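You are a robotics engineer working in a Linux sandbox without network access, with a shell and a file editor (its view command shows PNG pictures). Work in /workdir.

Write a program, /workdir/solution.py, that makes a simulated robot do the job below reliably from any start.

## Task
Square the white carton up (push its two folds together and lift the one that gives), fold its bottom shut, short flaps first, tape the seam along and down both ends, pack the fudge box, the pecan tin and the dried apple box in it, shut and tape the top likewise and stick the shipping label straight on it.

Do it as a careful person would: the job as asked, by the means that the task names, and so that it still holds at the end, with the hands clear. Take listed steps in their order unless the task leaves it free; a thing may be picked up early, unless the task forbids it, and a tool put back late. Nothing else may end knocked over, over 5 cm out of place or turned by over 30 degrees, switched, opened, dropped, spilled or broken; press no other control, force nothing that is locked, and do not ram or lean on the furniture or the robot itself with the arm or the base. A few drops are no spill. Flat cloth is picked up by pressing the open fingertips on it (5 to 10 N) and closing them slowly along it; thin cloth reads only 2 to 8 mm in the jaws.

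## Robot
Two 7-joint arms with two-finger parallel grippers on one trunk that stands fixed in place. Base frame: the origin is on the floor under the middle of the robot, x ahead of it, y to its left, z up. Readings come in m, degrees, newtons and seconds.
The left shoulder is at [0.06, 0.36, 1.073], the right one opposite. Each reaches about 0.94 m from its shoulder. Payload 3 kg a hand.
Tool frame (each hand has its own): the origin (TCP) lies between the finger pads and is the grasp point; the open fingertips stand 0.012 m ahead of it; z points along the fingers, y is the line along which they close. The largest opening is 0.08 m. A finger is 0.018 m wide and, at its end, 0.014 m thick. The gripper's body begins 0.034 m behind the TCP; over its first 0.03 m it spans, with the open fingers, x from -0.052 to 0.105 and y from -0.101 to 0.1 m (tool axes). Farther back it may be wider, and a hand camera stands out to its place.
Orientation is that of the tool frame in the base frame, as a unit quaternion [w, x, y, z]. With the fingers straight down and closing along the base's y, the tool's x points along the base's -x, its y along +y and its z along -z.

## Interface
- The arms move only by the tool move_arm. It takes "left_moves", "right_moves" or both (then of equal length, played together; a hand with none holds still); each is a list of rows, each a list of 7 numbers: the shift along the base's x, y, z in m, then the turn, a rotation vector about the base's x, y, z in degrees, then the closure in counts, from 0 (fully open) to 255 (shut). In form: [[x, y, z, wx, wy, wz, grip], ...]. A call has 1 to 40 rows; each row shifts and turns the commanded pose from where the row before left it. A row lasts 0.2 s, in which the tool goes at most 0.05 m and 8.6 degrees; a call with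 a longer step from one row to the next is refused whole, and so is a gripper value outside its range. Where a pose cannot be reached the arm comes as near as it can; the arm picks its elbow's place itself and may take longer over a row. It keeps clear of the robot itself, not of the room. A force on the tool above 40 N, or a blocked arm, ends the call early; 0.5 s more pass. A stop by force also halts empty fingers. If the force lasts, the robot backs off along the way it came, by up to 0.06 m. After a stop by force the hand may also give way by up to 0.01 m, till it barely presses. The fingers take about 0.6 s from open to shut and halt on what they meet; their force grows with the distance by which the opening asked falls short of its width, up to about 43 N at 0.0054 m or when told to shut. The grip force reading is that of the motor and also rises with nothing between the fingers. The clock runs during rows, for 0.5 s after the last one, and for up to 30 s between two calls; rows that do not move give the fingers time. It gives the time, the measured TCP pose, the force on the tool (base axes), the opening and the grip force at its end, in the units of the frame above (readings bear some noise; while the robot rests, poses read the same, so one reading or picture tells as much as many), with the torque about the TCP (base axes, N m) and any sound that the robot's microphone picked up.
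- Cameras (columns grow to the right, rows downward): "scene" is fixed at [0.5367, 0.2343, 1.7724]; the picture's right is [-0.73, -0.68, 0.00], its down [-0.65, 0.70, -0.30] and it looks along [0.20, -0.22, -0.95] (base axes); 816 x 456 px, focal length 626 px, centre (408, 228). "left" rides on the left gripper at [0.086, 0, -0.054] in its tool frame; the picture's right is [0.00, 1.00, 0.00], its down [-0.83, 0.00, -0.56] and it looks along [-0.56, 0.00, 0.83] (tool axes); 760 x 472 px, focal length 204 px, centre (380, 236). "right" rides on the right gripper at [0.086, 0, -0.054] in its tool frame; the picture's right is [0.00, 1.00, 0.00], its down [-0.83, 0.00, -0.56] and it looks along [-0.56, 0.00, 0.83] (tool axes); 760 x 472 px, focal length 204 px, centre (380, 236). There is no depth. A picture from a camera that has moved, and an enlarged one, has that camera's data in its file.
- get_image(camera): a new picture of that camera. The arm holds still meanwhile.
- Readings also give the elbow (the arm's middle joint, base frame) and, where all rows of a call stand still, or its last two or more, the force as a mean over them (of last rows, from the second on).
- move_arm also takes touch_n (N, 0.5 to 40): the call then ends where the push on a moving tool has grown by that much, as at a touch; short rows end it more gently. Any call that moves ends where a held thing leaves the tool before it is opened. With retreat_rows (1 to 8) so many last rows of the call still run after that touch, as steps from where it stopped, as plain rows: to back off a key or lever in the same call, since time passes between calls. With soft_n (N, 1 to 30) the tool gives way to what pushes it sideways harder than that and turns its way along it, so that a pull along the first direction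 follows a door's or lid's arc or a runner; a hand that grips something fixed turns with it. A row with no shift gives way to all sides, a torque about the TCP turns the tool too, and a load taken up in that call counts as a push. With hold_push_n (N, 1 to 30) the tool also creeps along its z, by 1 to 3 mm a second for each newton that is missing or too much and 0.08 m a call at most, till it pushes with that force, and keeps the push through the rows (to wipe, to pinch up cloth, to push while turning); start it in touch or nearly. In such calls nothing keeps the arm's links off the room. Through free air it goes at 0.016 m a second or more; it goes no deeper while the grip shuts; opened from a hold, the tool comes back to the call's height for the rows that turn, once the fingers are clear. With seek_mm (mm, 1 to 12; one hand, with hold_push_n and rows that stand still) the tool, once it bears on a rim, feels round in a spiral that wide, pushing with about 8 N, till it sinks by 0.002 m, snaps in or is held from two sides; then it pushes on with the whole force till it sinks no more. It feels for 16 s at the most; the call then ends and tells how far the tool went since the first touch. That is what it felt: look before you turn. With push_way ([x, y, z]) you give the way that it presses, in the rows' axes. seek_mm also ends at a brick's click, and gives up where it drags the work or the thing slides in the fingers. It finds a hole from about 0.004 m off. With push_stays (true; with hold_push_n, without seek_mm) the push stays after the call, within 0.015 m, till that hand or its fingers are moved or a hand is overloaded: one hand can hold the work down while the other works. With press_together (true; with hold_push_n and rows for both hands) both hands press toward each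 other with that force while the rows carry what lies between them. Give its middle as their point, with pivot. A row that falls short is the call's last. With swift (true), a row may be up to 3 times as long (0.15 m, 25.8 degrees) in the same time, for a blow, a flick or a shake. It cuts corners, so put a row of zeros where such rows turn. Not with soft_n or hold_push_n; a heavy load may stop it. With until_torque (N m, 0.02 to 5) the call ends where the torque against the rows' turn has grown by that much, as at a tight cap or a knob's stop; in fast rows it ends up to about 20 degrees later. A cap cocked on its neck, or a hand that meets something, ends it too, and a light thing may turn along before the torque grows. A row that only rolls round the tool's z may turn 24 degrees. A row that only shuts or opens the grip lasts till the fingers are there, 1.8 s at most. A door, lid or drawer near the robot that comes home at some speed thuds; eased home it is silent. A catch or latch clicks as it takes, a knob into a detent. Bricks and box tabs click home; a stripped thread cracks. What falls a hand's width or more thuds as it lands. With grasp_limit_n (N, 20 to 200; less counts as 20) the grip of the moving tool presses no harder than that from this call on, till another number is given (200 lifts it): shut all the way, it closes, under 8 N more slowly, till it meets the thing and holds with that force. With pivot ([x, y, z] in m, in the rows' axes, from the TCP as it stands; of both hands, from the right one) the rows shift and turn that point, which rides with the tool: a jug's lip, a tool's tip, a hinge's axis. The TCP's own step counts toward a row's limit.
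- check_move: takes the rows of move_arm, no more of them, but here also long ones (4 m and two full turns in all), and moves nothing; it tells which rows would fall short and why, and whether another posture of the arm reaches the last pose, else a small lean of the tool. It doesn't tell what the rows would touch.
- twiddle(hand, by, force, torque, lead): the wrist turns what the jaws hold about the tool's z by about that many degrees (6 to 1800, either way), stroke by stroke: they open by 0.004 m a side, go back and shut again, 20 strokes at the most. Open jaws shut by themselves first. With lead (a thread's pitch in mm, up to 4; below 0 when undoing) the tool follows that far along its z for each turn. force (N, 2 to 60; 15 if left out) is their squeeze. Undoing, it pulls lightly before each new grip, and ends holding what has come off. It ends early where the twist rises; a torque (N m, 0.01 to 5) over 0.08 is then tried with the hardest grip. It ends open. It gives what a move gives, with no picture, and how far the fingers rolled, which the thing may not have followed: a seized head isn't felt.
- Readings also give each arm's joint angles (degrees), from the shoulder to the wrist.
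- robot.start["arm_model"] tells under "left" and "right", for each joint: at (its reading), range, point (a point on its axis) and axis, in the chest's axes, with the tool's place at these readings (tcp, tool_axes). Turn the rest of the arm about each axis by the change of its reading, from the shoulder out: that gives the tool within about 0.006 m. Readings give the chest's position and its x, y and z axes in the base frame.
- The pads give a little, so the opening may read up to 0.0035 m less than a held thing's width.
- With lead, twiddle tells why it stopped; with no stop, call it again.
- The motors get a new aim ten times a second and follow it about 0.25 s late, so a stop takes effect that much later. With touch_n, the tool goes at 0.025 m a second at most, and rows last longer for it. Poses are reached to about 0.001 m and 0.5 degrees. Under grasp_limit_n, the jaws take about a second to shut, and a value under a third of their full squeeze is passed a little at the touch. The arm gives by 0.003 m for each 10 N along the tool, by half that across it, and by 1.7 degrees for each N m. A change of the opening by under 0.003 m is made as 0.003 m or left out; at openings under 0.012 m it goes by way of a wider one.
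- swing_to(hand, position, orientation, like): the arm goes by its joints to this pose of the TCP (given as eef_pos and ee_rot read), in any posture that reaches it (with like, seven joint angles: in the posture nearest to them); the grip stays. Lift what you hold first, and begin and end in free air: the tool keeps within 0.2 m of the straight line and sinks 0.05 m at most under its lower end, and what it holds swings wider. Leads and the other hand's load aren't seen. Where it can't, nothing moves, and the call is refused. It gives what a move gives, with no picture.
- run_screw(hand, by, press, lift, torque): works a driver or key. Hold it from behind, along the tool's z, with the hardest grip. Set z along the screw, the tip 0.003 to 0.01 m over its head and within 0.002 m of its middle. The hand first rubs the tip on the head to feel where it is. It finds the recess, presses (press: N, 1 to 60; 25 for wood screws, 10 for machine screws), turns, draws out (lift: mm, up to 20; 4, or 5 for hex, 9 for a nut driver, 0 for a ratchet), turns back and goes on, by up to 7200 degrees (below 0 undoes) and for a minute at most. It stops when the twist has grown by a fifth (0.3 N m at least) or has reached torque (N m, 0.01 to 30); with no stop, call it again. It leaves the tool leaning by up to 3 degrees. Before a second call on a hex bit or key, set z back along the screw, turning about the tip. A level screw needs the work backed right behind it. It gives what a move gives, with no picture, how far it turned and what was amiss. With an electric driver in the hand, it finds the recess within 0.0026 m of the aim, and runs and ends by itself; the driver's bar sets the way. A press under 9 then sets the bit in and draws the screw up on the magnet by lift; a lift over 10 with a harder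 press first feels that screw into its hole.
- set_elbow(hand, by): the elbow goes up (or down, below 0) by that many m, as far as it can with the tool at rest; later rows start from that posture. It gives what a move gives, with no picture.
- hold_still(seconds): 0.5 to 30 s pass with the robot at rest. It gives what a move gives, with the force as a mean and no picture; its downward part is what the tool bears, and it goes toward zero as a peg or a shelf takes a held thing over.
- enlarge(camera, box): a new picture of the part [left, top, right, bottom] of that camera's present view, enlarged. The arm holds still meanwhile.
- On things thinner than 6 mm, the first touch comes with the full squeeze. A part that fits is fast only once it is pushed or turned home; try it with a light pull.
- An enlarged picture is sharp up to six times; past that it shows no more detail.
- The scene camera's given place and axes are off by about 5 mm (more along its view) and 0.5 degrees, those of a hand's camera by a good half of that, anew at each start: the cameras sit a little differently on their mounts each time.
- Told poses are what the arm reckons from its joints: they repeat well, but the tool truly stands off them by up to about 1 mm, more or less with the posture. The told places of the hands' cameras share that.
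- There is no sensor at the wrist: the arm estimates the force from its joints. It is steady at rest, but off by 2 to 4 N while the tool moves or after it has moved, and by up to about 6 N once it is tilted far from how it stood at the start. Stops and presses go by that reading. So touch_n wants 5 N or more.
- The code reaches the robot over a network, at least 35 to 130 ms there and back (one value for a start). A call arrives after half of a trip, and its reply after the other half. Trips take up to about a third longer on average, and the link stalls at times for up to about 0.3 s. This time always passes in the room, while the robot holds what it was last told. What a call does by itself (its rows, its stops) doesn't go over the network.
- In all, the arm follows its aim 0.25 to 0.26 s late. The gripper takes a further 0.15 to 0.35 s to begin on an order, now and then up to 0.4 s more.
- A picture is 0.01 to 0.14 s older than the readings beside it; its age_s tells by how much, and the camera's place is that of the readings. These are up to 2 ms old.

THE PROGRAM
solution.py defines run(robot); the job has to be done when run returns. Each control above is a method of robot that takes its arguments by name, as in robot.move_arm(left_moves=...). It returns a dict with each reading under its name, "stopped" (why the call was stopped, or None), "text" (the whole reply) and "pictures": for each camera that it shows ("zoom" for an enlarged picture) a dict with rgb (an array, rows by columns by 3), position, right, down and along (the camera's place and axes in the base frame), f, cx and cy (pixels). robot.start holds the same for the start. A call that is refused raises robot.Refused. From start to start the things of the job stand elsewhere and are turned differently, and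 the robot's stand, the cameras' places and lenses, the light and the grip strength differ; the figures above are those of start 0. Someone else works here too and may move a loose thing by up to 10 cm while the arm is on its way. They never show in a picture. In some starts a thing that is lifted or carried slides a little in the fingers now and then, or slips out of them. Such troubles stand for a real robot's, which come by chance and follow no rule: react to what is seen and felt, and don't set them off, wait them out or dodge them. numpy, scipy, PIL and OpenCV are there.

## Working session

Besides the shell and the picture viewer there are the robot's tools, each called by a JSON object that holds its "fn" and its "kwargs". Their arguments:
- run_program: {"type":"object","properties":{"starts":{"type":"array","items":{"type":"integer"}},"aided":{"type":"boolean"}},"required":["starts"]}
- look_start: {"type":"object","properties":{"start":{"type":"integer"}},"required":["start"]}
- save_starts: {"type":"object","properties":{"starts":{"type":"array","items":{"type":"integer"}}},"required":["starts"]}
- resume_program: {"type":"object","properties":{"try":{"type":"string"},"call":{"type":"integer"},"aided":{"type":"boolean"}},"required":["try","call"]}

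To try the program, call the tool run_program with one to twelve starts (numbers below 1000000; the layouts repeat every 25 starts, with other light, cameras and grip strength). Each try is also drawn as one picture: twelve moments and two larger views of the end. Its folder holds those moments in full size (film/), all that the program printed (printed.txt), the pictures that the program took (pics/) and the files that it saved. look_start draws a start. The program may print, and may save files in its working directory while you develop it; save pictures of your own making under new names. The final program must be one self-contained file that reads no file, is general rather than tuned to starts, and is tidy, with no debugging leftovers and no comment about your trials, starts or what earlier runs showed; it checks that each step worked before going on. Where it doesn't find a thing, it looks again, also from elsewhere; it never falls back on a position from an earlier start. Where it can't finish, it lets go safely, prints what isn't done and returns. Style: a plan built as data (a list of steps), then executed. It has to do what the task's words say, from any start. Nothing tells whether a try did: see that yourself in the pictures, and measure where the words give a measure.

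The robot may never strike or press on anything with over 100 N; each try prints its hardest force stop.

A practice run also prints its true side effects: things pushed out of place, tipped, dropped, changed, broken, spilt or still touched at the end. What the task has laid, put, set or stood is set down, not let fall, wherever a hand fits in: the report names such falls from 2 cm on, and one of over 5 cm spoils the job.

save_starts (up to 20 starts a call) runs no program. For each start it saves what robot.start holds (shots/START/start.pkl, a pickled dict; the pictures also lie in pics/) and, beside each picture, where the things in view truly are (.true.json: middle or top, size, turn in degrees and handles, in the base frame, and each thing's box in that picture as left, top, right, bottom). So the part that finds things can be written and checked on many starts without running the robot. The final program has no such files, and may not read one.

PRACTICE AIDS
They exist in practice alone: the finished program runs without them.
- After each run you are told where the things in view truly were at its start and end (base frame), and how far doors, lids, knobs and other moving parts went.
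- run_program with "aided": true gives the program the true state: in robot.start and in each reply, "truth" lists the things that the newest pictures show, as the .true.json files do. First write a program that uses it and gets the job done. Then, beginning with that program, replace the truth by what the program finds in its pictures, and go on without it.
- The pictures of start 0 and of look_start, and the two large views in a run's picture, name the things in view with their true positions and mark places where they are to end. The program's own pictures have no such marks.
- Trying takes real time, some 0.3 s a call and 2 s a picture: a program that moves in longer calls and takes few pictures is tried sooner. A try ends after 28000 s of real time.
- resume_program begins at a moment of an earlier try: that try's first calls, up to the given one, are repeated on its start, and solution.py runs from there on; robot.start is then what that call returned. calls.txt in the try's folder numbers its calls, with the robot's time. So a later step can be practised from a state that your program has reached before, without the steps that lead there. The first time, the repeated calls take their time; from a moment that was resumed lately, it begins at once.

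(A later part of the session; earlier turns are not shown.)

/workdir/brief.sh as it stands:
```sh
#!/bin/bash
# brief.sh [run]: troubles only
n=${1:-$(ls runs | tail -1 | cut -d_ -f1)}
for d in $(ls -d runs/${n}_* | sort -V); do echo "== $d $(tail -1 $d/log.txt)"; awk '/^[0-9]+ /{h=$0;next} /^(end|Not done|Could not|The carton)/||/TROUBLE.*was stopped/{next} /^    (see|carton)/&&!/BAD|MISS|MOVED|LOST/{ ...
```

```bash
cd /workdir && cat dev/hook.py; cat dev/truth.py; cat dev/sub.py; cat fake.sh; cat v/fakelib.py; cat pic.py; cat v/tape.py; ls dev v | head -150
```

```text
# ================================================================ development hook
import builtins,pickle,base64,zlib,time,traceback,inspect
np.set_printoptions(precision=3,suppress=True,linewidth=170)
_log=open('log.txt','w');_trace=open('trace.txt','w')
def print(*a,**k): builtins.print(*a,file=_log,flush=True);builtins.print('##',*a,file=_trace,flush=True)
def I(v): return '['+' '.join(f'{x:.0f}' for x in v)+']'
ROWS=[]
class Spy:
    def __init__(s,robot): s.r=robot;s.start=robot.start;s.Refused=robot.Refused;s.T={};s.n=CFG.get('call',0);s.clock=0;s.last=robot.start
    def __getattr__(s,name):
        def call(**k):
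            r=getattr(s.r,name)(**k);s.n+=1
            if name in('move_arm','swing_to','hold_still','set_elbow'):
                ROWS.append((name,k,{q:v for q,v in s.last.items() if q[:4] in('left','righ')},{q:v for q,v in r.items() if q[:4] in('left','righ','cloc')}));s.T={};s.last=r;s.clock=r['clock']
                who=[f'{f.function}:{f.lineno}' for f in inspect.stack(0) if hasattr(Job,f.function)][:2]
                t=f"{s.n} {r['clock']:.0f}s {name[:2]} {'<'.join(who)}"
                for h in('left','right'):
                    if h+'_moves' in k or k.get('hand')==h or np.linalg.norm(r[h+'_force'])>7:
                        t+=f" |{h[0]} p{I((np.array(r[h+'_eef_pos'])-TABLE_TOP)*1000)} w{r[h+'_gripper_width']*1000:.1f} F{I(r[h+'_force'])} q{I(r[h+'_joint angles'])}"
                extra=r['text'].split('clock')[0].strip()
                builtins.print(t,extra[:200],file=_trace,flush=True)
                if r['stopped'] or max(np.linalg.norm(r[h+'_force'])*(h+'_moves' in k) for h in('left','right'))>CFG.get('fmax',28): print('   !',t,r['stopped'] or '')
                if 'sound' in r['text']: print('   sound',s.n,who,[l for l in r['text'].split('\n') if 'sound' in l])
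            for t in r.get('truth') or []:
                if name in('get_image','enlarge'): s.T[t['name']]=t
            return r
        return call
def plain(x):
    if isinstance(x,(Place,Carton,Pose,Thing)): return ('@'+type(x).__name__,tuple(x))
    if isinstance(x,dict): return {k:plain(v) for k,v in x.items() if k not in('pictures','truth')}
    return x
def rich(x):
    if isinstance(x,tuple) and x and isinstance(x[0],str) and x[0][0]=='@': return globals()[x[0][1:]](*x[1])
    if isinstance(x,dict): return {k:rich(v) for k,v in x.items()}
    return x
def scene_state(sc): return plain({k:v for k,v in vars(sc).items() if k!='rig'})
_init=View.__init__
def _view(s,picture,*a): _init(s,picture,*a);s.raw=(picture,*a)
View.__init__=_view
def save(sc,what,views,*args):
    spy=sc.rig.robot;raw=[({**v.raw[0],'position':v.eye+TABLE_TOP,'rgb':cv2.imencode('.png',v.raw[0]['rgb'])[1]},*v.raw[1:]) for v in views]
    cams=[getattr(v,'camera',None) for v in views]
    open(f'see_{spy.n:03d}_{what}.pk','wb').write(zlib.compress(pickle.dumps((STEP[0],scene_state(sc),raw,cams,[plain(a) for a in args],spy.T)),1))
_look=Scene.look
def look(sc,*cams):
    V=_look(sc,*cams)
    for v,c in zip(V,cams): v.camera=c
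    return V
Scene.look=look
_seek=Scene.seek
def seek(sc,name,views,*a,**k):
    save(sc,name.split()[0],views,name);was=sc.things.get(name);ok=_seek(sc,name,views,*a,**k);T=sc.rig.robot.T;P=true_places(T).get(name)
    if P is None: print(f'    see {name}',ok and np.array(sc.things[name][:7]));return ok
    bad=not ok;more=''
    if ok:
        p=sc.things[name];e=np.r_[P.local(p.place.point((0,0,0)))[:2]*1000,wrap(p.yaw-P.yaw,p.period)];bad=abs(e).max()>CFG.get('tol',9)
        if k or any(p[3:7]): more=f'{np.array(p[3:7])}'
    if was and was.place.distance(P)>.015: more+=f' MOVED {I(1000*(np.array(P[:2])-was[:2]))} {wrap(P.yaw-was.yaw,was.period):.0f}'
    if k or bad: t=T['blue tape gun' if name==GUN else name];more+=f" LOST? c{np.array(t['centre'])} size{np.array(t['size'])}"
    print(f'    see {sc.rig.robot.n} {name}',I(e) if ok else 'MISSED','BAD'*int(bad),more)
    if CFG.get('truth')==1 or(CFG.get('truth') and bad and not k): sc.things[name]=Thing.flat(name,P);ok=True
    return ok
Scene.seek=seek
def compare(sc,c,extra=''):
    spy=sc.rig.robot;t=true_carton(spy.T,c)
    if t is None: print('    carton',spy.n,np.array(c[:3]),I(c[3:8]),extra);return c
    e=np.r_[t.place.local(c.place.point((0,0,0)))[:2]*1000,np.array(c[2:8])-t[2:8]];bad=abs(e[:2]).max()>CFG.get('tol',9)-3 or abs(e[2])>CFG.get("tol",9)/3 or abs(e[3])>8 or abs(e[4:]).max()>25 or t.lying!=c.lying
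    print('    carton',spy.n,np.array(t[:3]),I(t[3:8]),'lying'*t.lying,'err',I(e),extra,'BAD'*int(bad))
    return t if CFG.get('truth')==1 or(CFG.get('truth') and bad) else c
_fit=Scene.fit_carton;_flat=Scene.seek_flat_carton;QUIET=[0];STEP=[0]
def fit(sc,views,guesses,*a,**k):
    if not QUIET[0]: save(sc,'carton',views,*guesses)
    c,m=_fit(sc,views,guesses,*a,**k)
    return (c,m) if QUIET[0] else (compare(sc,c,np.round(m,2)),m)
def flat(sc,views):
    save(sc,'flat',views);QUIET[0]=1;ok=_flat(sc,views);QUIET[0]=0
    if not ok:
        print('    flat carton MISSED')
        if not CFG.get('truth'): return ok
        sc.carton=Carton(0,0,0,2,0,0,0,0,ON_FLAPS,True)
    sc.carton=compare(sc,sc.carton);return True
Scene.fit_carton=fit;Scene.seek_flat_carton=flat
def zoom(job,half=.3):
    spy=job.rig.robot
    if not hasattr(job.rig,'sc'): job.rig.sc={k:v for k,v in spy.get_image(camera='scene')['pictures']['scene'].items() if k!='rgb'}
    pic=job.rig.sc;d=job.scene.carton.place.point((0,0,.1))+TABLE_TOP-pic['position'];z=d@pic['along']
    u,v=pic['cx']+pic['f']*(d@pic['right'])/z,pic['cy']+pic['f']*(d@pic['down'])/z;W,H=2*pic['cx'],2*pic['cy']
    w=min(pic['f']*half/z,W/2);h=w*H/W;u=np.clip(u,w,W-w);v=np.clip(v,h,H-h);spy.enlarge(camera='scene',box=[int(u-w),int(v-h),int(u+w),int(v+h)])
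def traced(index,step):
    def action(job,*a):
        spy=job.rig.robot;STEP[0]=index
        if index<CFG.get('first',0) and CFG.get('state'): return
        if CFG.get('state'):
            J,S,R=map(rich,pickle.loads(zlib.decompress(base64.b64decode(CFG.pop('state')))))
            vars(job).update(J);vars(job.scene).update(S);vars(job.rig).update(R)
            if step.action in(Job.tape_half,Job.spin,Job.lay_label): job.views=dict(zip(HANDS,job.scene.look(*HANDS)))
        if index>CFG.get('last',99)+1: return
        st=(plain({k:v for k,v in vars(job).items() if k not in('rig','scene','views','outcomes')}),scene_state(job.scene),plain({k:v for k,v in vars(job.rig).items() if k not in('robot','arms')}))
        pickle.dump((spy.n,plain(START[0]),base64.b64encode(zlib.compress(pickle.dumps(st)))),open(f'ck_{index}.pkl','wb'))
        if index>CFG.get('last',99): return
        print(f'{index} {step.what} @{spy.n} {spy.clock:.0f}s')
        try: return step.action(job,*a)
        except Exception as e: print('   TROUBLE',spy.n,repr(e) if isinstance(e,Trouble) else traceback.format_exc()[-700:]);raise
        finally:
            if job.scene.carton and CFG.get('zoom',1): zoom(job)
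    return step._replace(action=action)
PLAN[:]=[traced(i,s) for i,s in enumerate(PLAN)]
_run=run;START=[0]
def run(robot):
    spy=Spy(robot)
    if CFG.get('start'): spy.start=pickle.loads(base64.b64decode(CFG['start']))
    START[0]=spy.start
    try: _run(spy)
    except Exception: print(traceback.format_exc()[-900:]);builtins.print('EXC')
    pickle.dump((plain(spy.start),ROWS),open('rows.pkl','wb'))
    print(f'end @{spy.n} {spy.clock:.0f}s')
def true_places(T):
    o={}
    for n,t in T.items():
        if n in GOODS: o[n]=Place(*t['centre'][:2],t['yaw']+90*(n==APPLE))
        if n=='blue tape gun': o[GUN]=Place(*t['handles'][0][:2],t['yaw']).shifted(.123,.0256)
        if n=='label feeder': o[FEEDER]=Place(*t['centre'][:2],t['yaw']+90).shifted(-.0255,0)
    return o
def true_carton(T,g):
    c=lambda n:T.get('white carton '+n)
    if not(c('left wall') and c('right wall') and c('back wall')):
        if g.shear in(2,178) and c('inside'):
            P=Place(*c('inside')['top'][:2],c('inside')['yaw']+90).shifted(.044,-.075)
            return g.at(P._replace(yaw=wrap(P.yaw+90)-90))
        return None
    L,R,B=[np.array(c(n+' wall')['centre'])-TABLE_TOP for n in('left','right','back')];C=(L+R)/2;ax=np.array(c('left wall')['axis'])
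    yaw=math.degrees(math.atan2(-(L-R)[0],(L-R)[1]));yaw=g.yaw+wrap(yaw-g.yaw,180);P=Place(C[0],C[1],yaw);lying=abs(ax[2])<.7
    d=P.local(B)-P.local(C);k=d[2] if lying else d[0];shear=math.degrees(math.atan2(abs(k),-d[1]*np.sign(k)))
    now=c('left wall')['now'];shear=now if abs(now-shear)<abs(180-now-shear) else 180-now
    f=dict(near=g.near,far=g.far,left=g.left,right=g.right)
    for n,t in T.items():
        if 'flap' not in n: continue
        p=P.local(np.array(t['pivot'])-TABLE_TOP)-P.local(C)
        if lying: p=vec(p[2],p[1],-p[0])
        if p[2]<0: continue
        f[('left' if p[1]>0 else 'right') if abs(p[1])>.09 else ('far' if p[0]>0 else 'near')]=t['now']
    if lying and g.rim==ON_BOTTOM: P=P.shifted(-.0357,0)
    return g.at(P,shear=shear,lying=bool(lying),**f)
import glob,re
def path(f): return glob.glob(f'src/{f}_*.py')[0] if len(f)==1 else f
def sub(f,a,b):
    f=path(f);s=open(f).read();assert s.count(a)==1,(f,a,s.count(a));open(f,'w').write(s.replace(a,b))
def redef(f,name,new,indent='    '):
    f=path(f)
    s=open(f).read();m=re.search(r'^'+indent+'def '+name+r'\(.*?\n(?=\n*(?:'+indent+r'\S|\S|\Z))',s,re.S|re.M);assert m,name
    new=new.strip('\n');open(f,'w').write(s[:m.start()]+new+'\n'+s[m.end():] if new else s[:m.start()]+s[m.end():].lstrip('\n'))
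#!/bin/bash
export OMP_NUM_THREADS=1 OPENBLAS_NUM_THREADS=1
L=${1:-range(25)}
S="list($L)[::2]" timeout 570 python3 -u - < v/fake.py > v/o1.txt 2>&1 &
O=v/b.png S="list($L)[1::2]" timeout 570 python3 -u - < v/fake.py > v/o2.txt 2>&1; wait; cat v/o1.txt v/o2.txt | grep -vE "(return_gun|clear_table) \[[^{]*$" | cut -c1-200
import inspect,glob,pickle,os,time,traceback
exec(compile(''.join(open(f).read() for f in sorted(glob.glob('src/*.py'))),'sol','exec'))
from PIL import Image
np.set_printoptions(precision=3,suppress=True,linewidth=170)
L=pickle.load(open('dev/layouts.pkl','rb'));VERB=os.environ.get('V');L[11][0][GUN]=(.9,.56,-20);L[11][3][(GRID[...,1]>.46)&(GRID[...,0]<1.05)]=0
class Fake:
    class Refused(Exception): pass
    def __init__(s,S): s.start=S;s.t=0;s.calls=0;s.pics=0;s.notes={};s.pts=[]
    def bind(s,job):
        s.job=job;s.q={h:job.rig.joints(h) for h in HANDS};s.aim=dict(job.rig.aim)
    def note(s,k,v,extra=''):
        if k not in s.notes: s.notes[k]=[0,extra,'<'.join(f'{x.function}:{x.lineno-x.frame.f_code.co_firstlineno}' for x in inspect.stack(0) if hasattr(Job,x.function) and x.function!='travel')]
        s.notes[k][0]=max(s.notes[k][0],round(float(v),3))
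    def reply(s):
        r={'stopped':None}
        for h in HANDS:
            a=s.aim[h];n=NAME[h];r.update({n+'_eef_pos':a.p+TABLE_TOP,n+'_ee_rot':np.roll(Rotation.from_matrix(a.R).as_quat(),1),n+'_gripper_width':a.w,n+'_joint angles':s.q[h],n+'_force':[0,0,0]})
        return r
    def check(s,chart):
        P={}
        for h in HANDS:
            a=s.aim[h];J=s.job.rig.arms[h].forward(s.q[h])[2];ball=np.vstack([np.eye(3),-np.eye(3)])
            P[h]=np.vstack([hand_points(a),J[5]+ball*.055,(J[5]*.7+J[3]*.3)+ball*.06]);p=P[h]
            pen=(cells(chart,p)-p[:,2])*cells(s.job.scene.table,p)
            if pen.max()>.002 and not(pen[:len(HAND_POINTS)].max()<=.002 and pen[-12:].max()<=.002): s.note('hit'+NAME[h][0],pen.max(),p[pen.argmax()])
            if s.rec: s.pts.append(s.job.station.local(p[p[:,2]<.1]))
        d=np.linalg.norm(P[1][::5,None]-P[-1][::5],axis=2).min()
        if d<.012: s.note('hands',.012-d)
    def move_arm(s,left_moves=None,right_moves=None,**kw):
        s.calls+=1;chart=s.job.scene.heights(but=['carton']+[GUN]*s.gun+list(s.job.held or ())[:1],margin=0)
        for i in range(len(left_moves or right_moves)):
            for h,rows in((LEFT,left_moves),(RIGHT,right_moves)):
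                if not rows: continue
                r=np.array(rows[i]);assert np.linalg.norm(r[:3])<=.05 and np.linalg.norm(r[3:6])<=8.6
                a=s.aim[h];a=s.aim[h]=Pose(a.p+r[:3],Rotation.from_rotvec(r[3:6],degrees=True).as_matrix()@a.R,.08*(1-r[6]/255))
                q,miss=s.job.rig.arms[h].solve(a,s.q[h],40)
                if abs(q-s.q[h]).max()>35: s.note('jump'+NAME[h][0],abs(q-s.q[h]).max(),I(q))
                s.q[h]=q
                if miss>.002: s.note('miss'+NAME[h][0],miss,I(q)+f' {s.job.rig.arms[h].slack(a):.3f}')
            s.t+=.2
            if i%2==0: s.check(chart)
        s.check(chart);s.t+=.5;return s.reply()
    def swing_to(s,hand,position,orientation,like):
        h=LEFT if hand=='left' else RIGHT;s.aim[h]=a=Pose(np.array(position)-TABLE_TOP,Rotation.from_quat(np.roll(orientation,-1)).as_matrix(),s.aim[h].w)
        q,miss=s.job.rig.arms[h].solve(a,like,100);s.t+=6;s.note('sw'+hand[0],abs(q-s.q[h]).max().round(),I(q))
        if VERB: print('    swing',hand,s.q[h].round(),q.round())
        s.q[h]=q
        if miss>.002: s.note('swing',miss,q.round())
        return s.reply()
def look(self,*c): self.rig.robot.pics+=len(c);return [type("V",(),{"shows":lambda *a:np.zeros(1)})()]
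Scene.look=look;Scene.seek=lambda *a,**k:True
Scene.fit_carton=lambda self,v,g,*a,**k:(g[0],Match(1,0,0))
Job.check_held=lambda s:None;Job.pinch=lambda s,*h:s.rig.grip(h,0)
Job.taped=lambda s,side:s.tp[side]
Job.labelled=lambda s:s.tp.get(0,s.now=="press_label") or s.tp.update({0:True})
_rt=Job.roll_tape
def rt(s): _rt(s);s.tp[LEFT]=True
Job.roll_tape=rt
_ob=Job.observe
def ob(s,*g,**k):
    if s.now=='spin': s.tp[RIGHT]=True
    if s.now in('stand_up','clear_table') and g: g=g[-1:]
    if s.now=='lay_down': g=s.outcomes
    return _ob(s,*g,**k)
Job.observe=ob
def feel(self,place,poses,d,f): self.rig.move(place,{LEFT:poses[:6]});return 5
Job.feel=feel
if os.path.exists('dev/fake_more.py'): exec(open('dev/fake_more.py').read())

def setup(s):
    places,carton,table,clutter,S=L[s];f=Fake(S);job=Job(f);f.bind(job);sc=job.scene
    sc.things={k:Thing.flat(k,Place(*v)) for k,v in places.items()};sc.carton=Carton(*carton);sc.carton=sc.carton if sc.carton.shear<90 else sc.carton._replace(shear=2,yaw=sc.carton.yaw-180)
    sc.table=table;sc.clutter=clutter;f.rec=0;f.gun=0;job.now='';next(job.lookouts());job.station=job.choose_station();return job,f,sc
def I(v): return '['+' '.join(f'{x:.0f}' for x in v)+']'
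import sys,pickle,zlib,glob,cv2,numpy as np
# pic.py cols box|- run_start:call[:i] ...
cols=int(sys.argv[1]);box=None if sys.argv[2]=='-' else list(map(int,sys.argv[2].split(',')));ims=[]
for a in sys.argv[3:]:
    r,n,*i=a.split(':');r,s=r.split('_')
    raw=pickle.loads(zlib.decompress(open(glob.glob(f'runs/{int(r):03d}_start{s}/see_{int(n):03d}_*')[0],'rb').read()))[2]
    for k in (map(int,i[0]) if i else range(len(raw))):
        im=cv2.imdecode(raw[k][0]['rgb'],1)[...,::-1]
        if box: im=im[box[1]:box[3],box[0]:box[2]]
        f=min(1500/cols/im.shape[1],3);im=cv2.resize(im,None,fx=f,fy=f,interpolation=cv2.INTER_CUBIC);cv2.putText(im,a,(3,14),0,.5,(0,255,255));ims.append(im)
ims+=[ims[0]*0]*(-len(ims)%cols)
cv2.imwrite('v/a.png',np.vstack([np.hstack(ims[i:i+cols]) for i in range(0,len(ims),cols)]))
import pickle,glob,re,os,numpy as np
from scipy.spatial.transform import Rotation as Ro
np.set_printoptions(precision=1,suppress=True,linewidth=200)
for d in sorted(glob.glob('runs/%s*'%os.environ.get('R','057'))):
    L=[l for l in open(d+'/trace.txt') if not l.startswith('##') or 'TROUBLE' in l or re.match(r'## \d+ ',l) or 'carton' in l[:16]]
    rows=iter(pickle.load(open(d+'/rows.pkl','rb'))[1]);out='';prev=''
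    for l in L:
        if l.startswith('##'):
            if out and ('TROUBLE' in l or re.match(r'## \d+ ',l)): print(d[-7:],out,'FAIL' if 'TROUBLE' in l else 'ok');out=''
            continue
        if not re.match(r'\d+ \d+s',l): continue
        n,k,a,b=next(rows);who=l.split()[3]
        if 'roll_tape' in who:
            F=np.array(b['left_force'])
            if not out: F0=F;out=l.split()[0]+':';continue
            tag=who.split('<')[0][:4]+who.split('roll_tape:')[1][:4]
            out+=(' |' if tag!=prev else '')+' %.1f/%.0f'%(F[1]-F0[1],F[2]-F0[2]);prev=tag
dev:
d_job_old.py
e1.py
e2.py
extra.py
hook.py
layouts.pkl
lib.py
src_053
src_055
st.py
sub.py
truth.py

v:
a.png
arm.py
b.png
c.png
col.py
crop.py
fake.py
fakelib.py
fallen.txt
fitall.py
geo.py
h.py
k1.py
k2.py
lab.py
lab2.py
m0.png
m12.png
m18.png
m20.png
m6.png
mklay.py
o1.txt
o2.txt
out.txt
pre.py
rep.py
seekall.py
show.py
t1.py
t2.py
tape.py
```

```bash
cd /workdir && ./brief.sh 061; cat runs/061_start4/log.txt | head -150
```

```text
== runs/061_start0 end @315 557s
13 pack the fudge box @219 409s
   ! 225 425s mo travel:1122<carry:1294 |r p[603 -310 217] w37.4 F[-0 0 -1] q[-36 7 42 134 -20 32 -133] stopped in row 5 (right hand): the held thing left the tool; the commanded pose is now the measured one
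    see 238 fudge box MISSED BAD  LOST? c[ 0.601 -0.306  0.758] size[0.1   0.052 0.036]
    see 241 fudge box [2 1 0]  [0. 0. 0. 0.] LOST? c[ 0.601 -0.306  0.758] size[0.1   0.052 0.036]
15 pack the dried apple box @274 511s
   ! 280 526s mo travel:1122<carry:1294 |r p[669 -60 238] w35.2 F[0 0 1] q[-20 42 60 96 -46 64 -88] stopped in row 17 (right hand): the held thing left the tool; the commanded pose is now the measured one
    see 293 dried apple box [-2 -2 2]  [ 0.006  0.    -8.75   0.   ] MOVED [-26 349] -77 LOST? c[ 0.667 -0.091  0.76 ] size[0.05  0.085 0.04 ]
15 pack the dried apple box @296 545s
   TROUBLE 296 Trouble("the dried apple box can't be reached")
15 pack the dried apple box @303 549s
   TROUBLE 303 Trouble("the dried apple box can't be reached")
15 pack the dried apple box @310 553s
   TROUBLE 310 Trouble("the dried apple box can't be reached")
== runs/061_start4 end @427 806s
== runs/061_start6 end @345 626s
6 tape one half of the bottom @123 262s
   TROUBLE 168 Trouble('the tape has not stuck')
6 tape one half of the bottom @175 348s
   ! 208 413s mo travel:1122<carry:1294 |l p[675 632 178] w0.0 F[0 0 -2] q[-64 36 40 106 11 38 95] stopped in row 4 (left hand): the held thing left the tool; the commanded pose is now the measured one
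    see 221 tape gun MISSED BAD  MOVED [-63 -167] -30 LOST? c[0.658 0.505 0.786] size[0.307 0.125 0.058]
    see 224 tape gun MISSED BAD  MOVED [-63 -167] -30 LOST? c[0.658 0.505 0.786] size[0.307 0.125 0.058]
    see 227 tape gun MISSED BAD  MOVED [-63 -167] -30 LOST? c[0.658 0.505 0.786] size[0.307 0.125 0.058]
    see 230 tape gun [-238 -62 -175] BAD [-0.003 11.375  0.     0.   ] MOVED [-63 -167] -30 LOST? c[0.658 0.505 0.786] size[0.307 0.125 0.058]
6 tape one half of the bottom @233 436s
    see 241 tape gun MISSED BAD  MOVED [163 -184] 175 LOST? c[0.658 0.505 0.786] size[0.307 0.125 0.058]
    see 243 tape gun MISSED BAD  LOST? c[0.658 0.505 0.786] size[0.307 0.125 0.058]
   TROUBLE 261 Trouble('the left hand fell short of its aim')
6 tape one half of the bottom @278 511s
    see 280 tape gun MISSED BAD  LOST? c[0.66  0.497 0.786] size[0.307 0.125 0.058]
    see 295 tape gun MISSED BAD  LOST? c[0.705 0.607 0.786] size[0.307 0.125 0.058]
   TROUBLE 340 Trouble('the tape has not stuck')
== runs/061_start10 end @493 935s
14 pack the pecan tin @234 440s
   TROUBLE 238 Trouble('the pecan tin is not in the hand')
    see 253 pecan tin [3 3 0]  [0. 0. 0. 0.] MOVED [-53 -41] 0 LOST? c[ 0.749 -0.436  0.771] size[0.056 0.056 0.062]
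15 pack the dried apple box @271 511s
   ! 277 525s mo travel:1122<carry:1294 |r p[630 -183 234] w43.2 F[1 -3 -1] q[-34 23 55 115 -26 52 -77] stopped in row 17 (right hand): the held thing left the tool; the commanded pose is now the measured one
    see 290 dried apple box [3 0 -1]  [0. 0. 0. 0.] MOVED [27 290] -81 LOST? c[ 0.618 -0.2    0.76 ] size[0.05  0.085 0.04 ]
15 pack the dried apple box @293 542s
    see 314 dried apple box MISSED BAD  LOST? c[0.662 0.018 0.803] size[0.05  0.085 0.04 ]
== runs/061_start11 end @112 257s
2 square the carton up @41 100s
   TROUBLE 45 Trouble('the left hand fell short of its aim')
2 square the carton up @69 156s
   TROUBLE 74 Trouble('the left hand fell short of its aim')
2 square the carton up @87 196s
   TROUBLE 90 Trouble('the left hand fell short of its aim')
2 square the carton up @102 231s
   TROUBLE 105 Trouble('the left hand fell short of its aim')
== runs/061_start15 end @416 796s
4 fold the bottom's short flaps @63 138s
    carton 75 [ 0.663  0.168 -2.045] [87 -1 -2 92 92]  err [1 1 1 -1 -0 -32 -2 -2] [0.42 0.01 0.15] BAD
19 turn the carton round again @350 657s
   TROUBLE 362 Trouble('the carton has not turned round')
19 turn the carton round again @369 692s
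   TROUBLE 372 Trouble('the right hand fell short of its aim')
19 turn the carton round again @384 721s
   TROUBLE 387 Trouble('the right hand fell short of its aim')
19 turn the carton round again @398 756s
   TROUBLE 411 Trouble('the carton has not turned round')
== runs/061_start18 end @265 458s
0 find the things @0 0s
    carton 3 [0.658 0.344 8.   ] [2 0 0 0 0] lying err [780 -429 -176 0 0 0 0 0]  BAD
6 tape one half of the bottom @102 208s
    carton 105 [ 0.645  0.202 16.332] [87 35 36 88 88]  err [3 -2 1 -1 55 4 -1 -0] [0.51 0.   0.  ] BAD
    carton 109 [0.602 0.199 5.125] [87 35 33 88 88]  err [2 -2 -0 1 -0 57 2 2] [0.33 0.01 0.  ] BAD
   ! 115 232s mo travel:1122<carry:1294 |l p[616 661 146] w0.0 F[0 0 2] q[-59 28 30 120 27 22 99] stopped in row 4 (left hand): the held thing left the tool; the commanded pose is now the measured one
    see 132 tape gun [1 -1 0]  [0. 0. 0. 0.] LOST? c[0.65  0.695 0.769] size[0.307 0.125 0.058]
6 tape one half of the bottom @135 250s
   TROUBLE 187 Trouble('the tape has not stuck')
6 tape one half of the bottom @194 348s
   TROUBLE 239 Trouble('the tape has not stuck')
6 tape one half of the bottom @246 431s
   ! 257 450s mo travel:1122<carry:1294 |l p[643 630 196] w0.0 F[-1 1 2] q[-56 25 28 114 26 37 90] stopped in row 5 (left hand): the held thing left the tool; the commanded pose is now the measured one
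== runs/061_start23 end @166 278s
6 tape one half of the bottom @96 184s
   ! 132 253s mo tape_half:1669 |l p[698 482 413] w0.0 F[-0 -2 -1] q[-42 2 26 115 58 41 -3] stopped in row 7 (left hand): the held thing left the tool; the commanded pose is now the measured one
6 tape one half of the bottom @147 266s
   TROUBLE 147 Trouble("the tape gun can't be reached")
6 tape one half of the bottom @154 270s
   TROUBLE 154 Trouble("the tape gun can't be reached")
6 tape one half of the bottom @161 274s
   TROUBLE 161 Trouble("the tape gun can't be reached")
02:43:27
0 find the things @0 0s
    carton 3 [ 0.752  0.108 -7.   ] [2 0 0 0 0] lying err [2 -2 0 0 0 0 0 0]  
    see 3 tape gun [0 2 1]  
    see 3 fudge box [2 1 -1]  
    see 3 pecan tin [3 -4 0]  
    see 3 dried apple box [2 -2 1]  
    see 3 label feeder [-0 -3 0]  
1 make room @5 3s
    see 10 tape gun [-4 -3 -1]  
    carton 25 [ 0.732  0.125 -1.594] [4 8 0 -2 7] [0.95 0.   0.01]
2 square the carton up @26 50s
    carton 39 [ 0.741  0.121 -4.104] [86 -1 1 57 -0] lying err [-1 -2 -0 0 8 -2 -3 1] [0.9  0.   0.01] 
3 stand it bottom up @40 86s
    carton 49 [0.681 0.126 0.   ] [86 -2 -1 57 -0]  err [0 -2 1 0 2 -0 4 0] [0.64 0.01 0.  ] 
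4 fold the bottom's short flaps @50 102s
    carton 57 [0.683 0.129 2.811] [87 -1 -1 59 108]  err [-4 -1 -1 1 1 -1 -2 -3] [0.54 0.   0.01] 
    carton 62 [0.684 0.126 2.556] [87 -1 -1 91 91]  err [-1 -2 0 1 1 -0 -1 -1] [0.46 0.   0.01] 
5 fold the bottom's long flaps @63 127s
    carton 80 [0.684 0.126 3.08 ] [87 40 34 88 88]  err [-0 -2 -0 -0 -0 0 2 2] [0.76 0.02 0.  ] 
6 tape one half of the bottom @81 154s
    carton 84 [0.684 0.125 2.811] [87 75 75 89 89]  err [-0 -2 -0 -0 1 3 1 1] [0.75 0.   0.  ] 
    carton 88 [0.684 0.125 2.811] [87 90 90 90 90]  err [1 -1 1 -0 -0 -0 0 0] [0.76 0.   0.  ] 
    see 90 tape gun [-0 -0 0]  
    carton 122 [0.683 0.125 2.811] [87 90 90 90 90]  err [1 -1 1 -0 -0 -0 0 0] [0.79 0.   0.  ] 
7 turn the carton round @123 231s
    carton 134 [0.687 0.123 2.045] [87 90 90 90 90]  err [-0 -2 0 -0 -0 -0 0 0] [0.85 0.   0.  ] 
8 tape the other half of the bottom @135 256s
    carton 140 [0.687 0.123 2.045] [87 90 90 90 90]  err [1 -2 0 -0 -0 -0 0 0] [0.77 0.   0.  ] 
    see 142 tape gun [0 1 0]  
    carton 177 [0.687 0.123 2.045] [87 90 90 90 90]  err [-0 -2 0 -0 -3 -0 0 0] [0.79 0.01 0.  ] 
9 lay the carton on its side @178 331s
    carton 186 [0.689 0.118 2.311] [93 1 0 0 -0] lying err [-3 -2 0 1 0 -1 -3 0] [0.88 0.01 0.  ] 
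10 stand it on its bottom @187 346s
    carton 197 [0.676 0.124 0.   ] [93 1 -0 0 -0]  err [0 -1 1 -1 -0 0 -0 1] [0.78 0.01 0.  ] 
11 spread the top's short flaps @198 363s
    carton 205 [ 0.676  0.124 -0.512] [93 1 -0 -64 -64]  err [-0 -2 1 -1 0 0 -1 -1] [0.84 0.   0.02] 
12 spread the top's long flaps @206 377s
    carton 215 [0.675 0.124 0.   ] [93 -33 -13 -64 -64]  err [-0 -1 0 -1 2 -1 -1 0] [0.73 0.   0.02] 
13 pack the fudge box @216 396s
    see 218 fudge box [-1 1 -0]  
    see 227 fudge box [-2 -0 -1]  [0.005 0.    0.    0.   ]
    carton 230 [ 0.669  0.123 -0.767] [93 -33 -13 -64 -63]  err [-1 -1 0 -1 1 -1 -0 -2] [0.65 0.   0.03] 
14 pack the pecan tin @231 428s
    see 233 pecan tin [0 4 0]  
    see 242 pecan tin [-1 2 0]  [0.005 0.    0.    0.   ]
    carton 245 [ 0.669  0.123 -0.767] [93 -33 -13 -64 -63]  err [-1 -1 0 -1 1 -1 -0 -2] [0.58 0.   0.03] 
15 pack the dried apple box @246 460s
    see 248 dried apple box [-1 -0 -1]  
    see 257 dried apple box [-2 -0 -1]  [0.041 0.    0.    0.   ]
    carton 260 [ 0.669  0.123 -0.767] [93 -33 -13 -64 -64]  err [-1 -1 0 -1 1 -1 -0 -1] [0.57 0.   0.02] 
16 fold the top's short flaps @261 490s
    carton 267 [ 0.669  0.119 -1.688] [92 -32 -14 59 101] [0.36 0.   0.  ]
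    carton 272 [ 0.67   0.122 -1.534] [93 -31 -13 91 92]  err [-1 -0 -0 -0 2 -1 -1 -2] [0.23 0.   0.  ] 
17 fold the top's long flaps @273 513s
    carton 290 [ 0.669  0.122 -1.023] [92 38 33 88 88]  err [0 -1 -0 -0 -1 -0 2 2] [0.6  0.01 0.  ] 
18 tape one half of the top @291 544s
    carton 294 [ 0.668  0.121 -1.312] [92 76 76 90 90] [0.53 0.01 0.  ]
    carton 298 [ 0.669  0.121 -1.312] [92 90 90 90 90] [0.51 0.01 0.  ]
    see 300 tape gun [-1 1 1]  
    carton 333 [ 0.669  0.122 -1.279] [93 90 90 90 90]  err [0 -1 -0 -1 -0 -2 0 0] [0.61 0.01 0.  ] 
19 turn the carton round again @334 619s
    carton 345 [ 0.673  0.122 -0.514] [93 90 90 90 90]  err [1 -2 0 -1 -1 -0 0 0] [0.62 0.01 0.  ] 
20 tape the other half of the top @346 646s
    carton 351 [ 0.673  0.122 -0.514] [93 90 90 90 90]  err [1 -1 -0 -1 -0 -0 0 0] [0.54 0.01 0.  ] 
    see 353 tape gun [-0 2 1]  
    carton 387 [ 0.673  0.122 -0.514] [93 90 90 90 90]  err [0 -1 -0 -1 -1 -0 0 0] [0.62 0.01 0.  ] 
21 lay the label on the lid @388 720s
    see 390 label feeder [-1 1 0]  
    carton 407 [ 0.673  0.122 -0.512] [93 90 90 90 90]  err [0 -3 -0 -1 6 -0 0 0] [0.62 0.01 0.  ] 
22 press the label down @408 767s
    carton 415 [ 0.673  0.122 -0.512] [93 90 90 90 90]  err [0 -2 -0 -1 7 -1 0 0] [0.62 0.01 0.  ] 
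23 put the tape gun back @416 785s
    see 418 tape gun [-2 0 0]  
The carton is packed, taped and labelled.
end @427 806s
```

```bash
cd /workdir && grep -nE "^(34[6-9]|35[0-9]|36[0-2]) |carton 3[456]" runs/061_start15/trace.txt | cut -c1-230; R=061 python3 - < v/tape.py | cut -c1-330; nproc
```

```text
336:346 654s mo set_down:1306<tape_half:1671 |l p[789 522 144] w60.1 F[4 -2 -1] q[-28 41 16 95 26 28 109] 
337:347 657s mo travel:1122<go_home:1130 |l p[721 410 300] w80.1 F[4 -4 2] q[-47 44 39 80 35 88 64] 
338:##     carton 349 [ 0.655  0.166 -4.892] [93 90 90 90 90]  err [3 1 0 -1 -0 -2 0 0] [0.62 0.01 0.02] 
340:351 660s mo spin:1496 |l p[772 244 155] w0.0 F[2 -4 2] q[-16 45 26 84 9 54 83] |r p[543 90 155] w0.0 F[-1 -0 0] q[36 28 14 119 57 -1 114] 
341:352 661s mo spin:1497 |l p[772 244 95] w0.0 F[3 -1 1] q[-14 51 24 83 8 50 81] |r p[544 90 95] w0.0 F[-3 1 -0] q[25 39 28 112 72 -10 92] 
342:353 666s mo spin:1498 |l p[580 267 96] w0.0 F[2 -0 4] q[-29 26 34 131 21 31 69] |r p[738 62 95] w0.0 F[-3 -2 -1] q[34 53 -1 82 49 17 115] 
343:354 668s mo spin:1499 |l p[582 281 156] w0.0 F[2 -1 -1] q[-34 17 38 131 23 39 69] |r p[737 48 155] w0.0 F[0 0 -1] q[36 45 -6 88 50 22 116] 
344:355 669s mo spin:1496 |l p[803 208 155] w0.0 F[2 -2 1] q[-11 53 26 71 5 59 88] |r p[511 127 155] w0.0 F[-1 0 -0] q[58 29 -4 116 72 2 109] 
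345:356 671s mo spin:1497 |l p[807 208 113] w0.0 F[-0 -4 31] q[-10 57 25 70 5 56 86] |r p[511 127 95] w0.0 F[-2 -0 -1] q[48 38 8 108 92 -3 85] 
346:357 679s mo spin:1498 |l p[617 299 96] w0.0 F[3 -1 1] q[-32 30 34 123 15 35 71] |r p[703 30 95] w0.0 F[-2 0 0] q[39 46 -7 93 67 17 100] 
347:358 681s mo spin:1499 |l p[618 314 156] w0.0 F[1 -0 2] q[-35 22 35 123 18 43 70] |r p[701 16 155] w0.0 F[-2 1 -0] q[41 38 -10 98 62 20 105] 
348:359 684s mo travel:1122<go_home:1130 |l p[721 411 300] w80.1 F[4 -1 2] q[-47 45 39 80 34 88 64] |r p[563 -78 299] w80.1 F[-3 0 0] q[24 4 -7 130 85 58 52] 
349:360 686s sw go_home:1132<observe:1144 |r p[559 -77 300] w80.1 F[-2 1 0] q[-26 4 43 131 83 55 53] 
350:##     carton 362 [ 0.419  0.413 84.812] [92 90 90 90 70] [0. 0. 0.]
357:##     carton 369 [ 0.419  0.418 85.562] [92 89 90 90 70] [0. 0. 0.]
_start0 99: | 0.8/-2 | 0.1/-1 | -0.2/0 -0.3/-1 -0.2/-1 1.1/-1 0.2/-1 0.4/0 1.3/5 | -1.2/3 | -0.4/-1 | 0.1/0 -0.3/-2 2.0/-1 2.5/-1 | 5.2/-0 | 5.8/-3 | -0.7/-3 | -0.1/-3 ok
_start0 154: | -1.2/2 | -2.5/3 -3.0/1 -1.1/1 -2.1/2 -2.0/1 -1.6/7 | -3.7/6 | -2.2/2 | -2.1/1 -0.6/2 2.2/1 | 4.9/2 | 1.9/0 | -3.1/1 | -2.6/0 ok
start10 96: | 1.4/-1 -0.3/1 | 2.1/-0 | 2.7/-0 0.3/-1 -0.3/-1 0.0/1 0.7/3 0.8/3 0.5/7 | 2.2/7 | 0.1/0 | 1.4/-1 0.9/-2 4.9/0 | 6.8/-0 | 3.5/0 | -0.1/-2 | 1.9/-1 ok
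start10 150: | 0.0/-1 -0.7/1 | 1.4/1 | -1.2/1 0.7/-1 0.0/0 0.7/1 -0.5/-1 0.1/2 1.9/6 | 0.1/4 | -1.2/1 | -0.2/0 4.2/2 | 6.6/2 | 3.1/2 | 0.7/1 | -0.1/0 ok
start10 362: | -1.5/0 0.1/0 | -3.5/1 | 1.1/1 -1.7/1 0.0/2 -0.8/1 -2.9/1 -1.7/2 -2.2/2 -2.5/4 1.1/9 | -3.0/6 | -1.2/1 | -1.3/-0 -1.1/-0 1.8/0 | 3.6/0 | 1.4/-1 | -1.4/1 | -1.1/-2 ok
start10 419: | 3.5/-0 0.5/0 | 1.8/-0 | -0.6/1 -0.6/2 1.1/2 1.6/1 0.1/1 3.1/2 0.9/2 1.1/7 -0.5/10 | -1.1/7 | -1.2/1 | -0.9/-0 1.2/1 0.4/0 2.7/0 | 6.6/2 | 3.1/-0 | -1.1/2 | -0.7/0 ok
start15 108: | -0.8/1 | 0.2/1 -1.0/1 -1.2/0 -2.0/0 -1.3/1 -1.2/2 -2.9/6 | -2.1/5 | -2.5/2 | -2.2/1 -0.8/0 -0.4/1 0.1/1 1.6/1 | 2.0/2 | 1.0/2 | -1.6/2 | -0.4/-0 ok
start15 165: | 1.8/-1 | 1.1/-2 0.9/-2 -0.1/-3 -0.3/-1 0.5/-1 0.8/0 1.5/4 | -1.8/4 | -0.7/-1 | -1.7/-2 -1.6/-1 -1.3/-1 -0.4/-1 0.8/-0 | 3.6/-1 | 2.2/-1 | 1.0/-0 | -0.9/-3 ok
start15 321: | 0.4/1 | -0.4/1 0.0/1 -0.6/2 -0.8/1 -0.5/0 -0.3/3 -0.6/9 | -0.7/7 | -1.5/-0 | -1.2/0 -1.8/0 -0.7/1 0.9/0 | 2.5/1 | 1.9/0 | 0.3/1 | -1.2/2 ok
start18 159: | 0.2/-1 | -1.3/-1 -0.7/-0 -1.8/-1 -2.5/-1 -1.0/0 -0.3/1 0.0/6 | -1.6/6 | -1.1/1 | -0.5/-1 -1.9/0 -0.6/1 1.9/-0 | 1.3/-0 | -0.9/-2 | -2.3/-1 | -0.8/-1 FAIL
start18 206: | -1.0/-0 | -0.3/0 0.2/1 0.1/-0 -0.2/-0 0.3/-0 -1.0/-0 -0.2/2 -0.9/6 -0.4/9 | -2.8/8 | -2.2/2 | -1.9/2 -1.6/0 -1.8/0 -1.5/1 -1.7/-0 0.2/-0 | 0.2/1 | 1.7/1 | -0.9/0 | -0.8/-0 FAIL
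start23 110: | -0.4/1 | 1.2/1 1.1/1 1.6/0 0.6/0 0.3/0 0.2/1 1.2/5 1.6/9 | -1.0/7 | -0.5/-1 | 0.4/-2 0.2/-2 2.0/-1 4.6/-1 | 6.1/1 | 5.9/0 | -0.2/-0 | 0.4/-1 FAIL
_start4 95: | 2.3/2 | 2.3/3 | 1.9/2 3.1/2 2.3/2 2.2/2 2.3/3 2.2/8 | 2.2/9 | 1.9/3 | 2.9/2 4.9/2 6.4/1 | 8.9/3 | 9.4/7 | 2.1/2 | 2.5/1 ok
_start4 147: | 2.2/-0 | 1.6/2 | 1.3/1 1.7/2 2.5/2 2.5/1 1.6/1 2.0/2 2.7/5 2.3/9 | 0.6/6 | 3.0/1 | 2.7/1 3.4/1 4.8/2 6.4/2 | 7.8/1 | 8.0/0 | 1.8/-1 | 3.0/0 ok
_start4 305: | 1.7/-0 | 2.3/0 0.5/-1 0.2/-1 1.0/-1 0.1/-0 -0.3/3 0.7/5 1.5/9 | -1.3/7 | 0.8/0 | 3.7/0 5.0/1 6.4/0 | 8.0/0 | 3.8/-1 | -0.4/1 | 0.0/-1 ok
_start4 358: | -0.1/0 | -0.2/-0 0.1/1 -1.2/2 -0.3/1 -0.7/1 0.7/2 0.3/6 0.9/9 | -1.6/8 | -0.8/2 | 2.5/1 3.8/2 4.3/2 5.3/1 | 6.3/2 | 3.5/2 | -1.3/1 | -1.0/-0 ok
_start6 137: | -0.7/-1 | -2.4/0 -2.2/1 -0.7/0 0.0/2 -0.3/-1 -0.2/3 0.3/7 | -3.3/4 | -0.3/-0 | -0.7/0 -0.4/-1 0.4/-0 -0.1/-0 -0.3/-1 1.2/-2 1.8/-2 | 1.8/-1 | 0.4/1 | -0.9/-1 | -0.2/-1 FAIL
_start6 187: | -0.8/-0 | 0.0/0 0.2/-0 -0.3/-1 -0.3/3 -0.4/7 | -2.0/7 | -0.6/2 | 1.0/2 1.4/2 -1.1/1 -1.2/1 1.1/1 | 3.0/1 | 2.3/3 | -1.0/1 | -0.5/0 FAIL
_start6 248: | 0.1/0 | -0.4/-0 0.2/-0 -0.7/-1 -0.8/-1 -2.1/-0 -2.0/-0 -1.2/-0 -1.3/-0 -0.4/1 -0.4/1 -0.9/0 -1.2/0 FAIL
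_start6 300: | -0.8/1 | 0.3/0 0.2/1 -0.5/-1 0.5/0 0.4/1 0.7/-0 -0.2/0 0.1/-1 1.0/-0 0.9/0 -0.1/1 -0.4/-0 | 0.5/0 | 0.2/-0 | -0.5/0 -0.4/1 1.1/1 -0.1/1 1.3/1 0.7/1 -0.7/1 -0.2/0 -0.1/1 -0.6/1 -0.2/2 | 1.9/2 | 12.0/16 | -1.0/1 | 0.9/-1 FAIL
2
```

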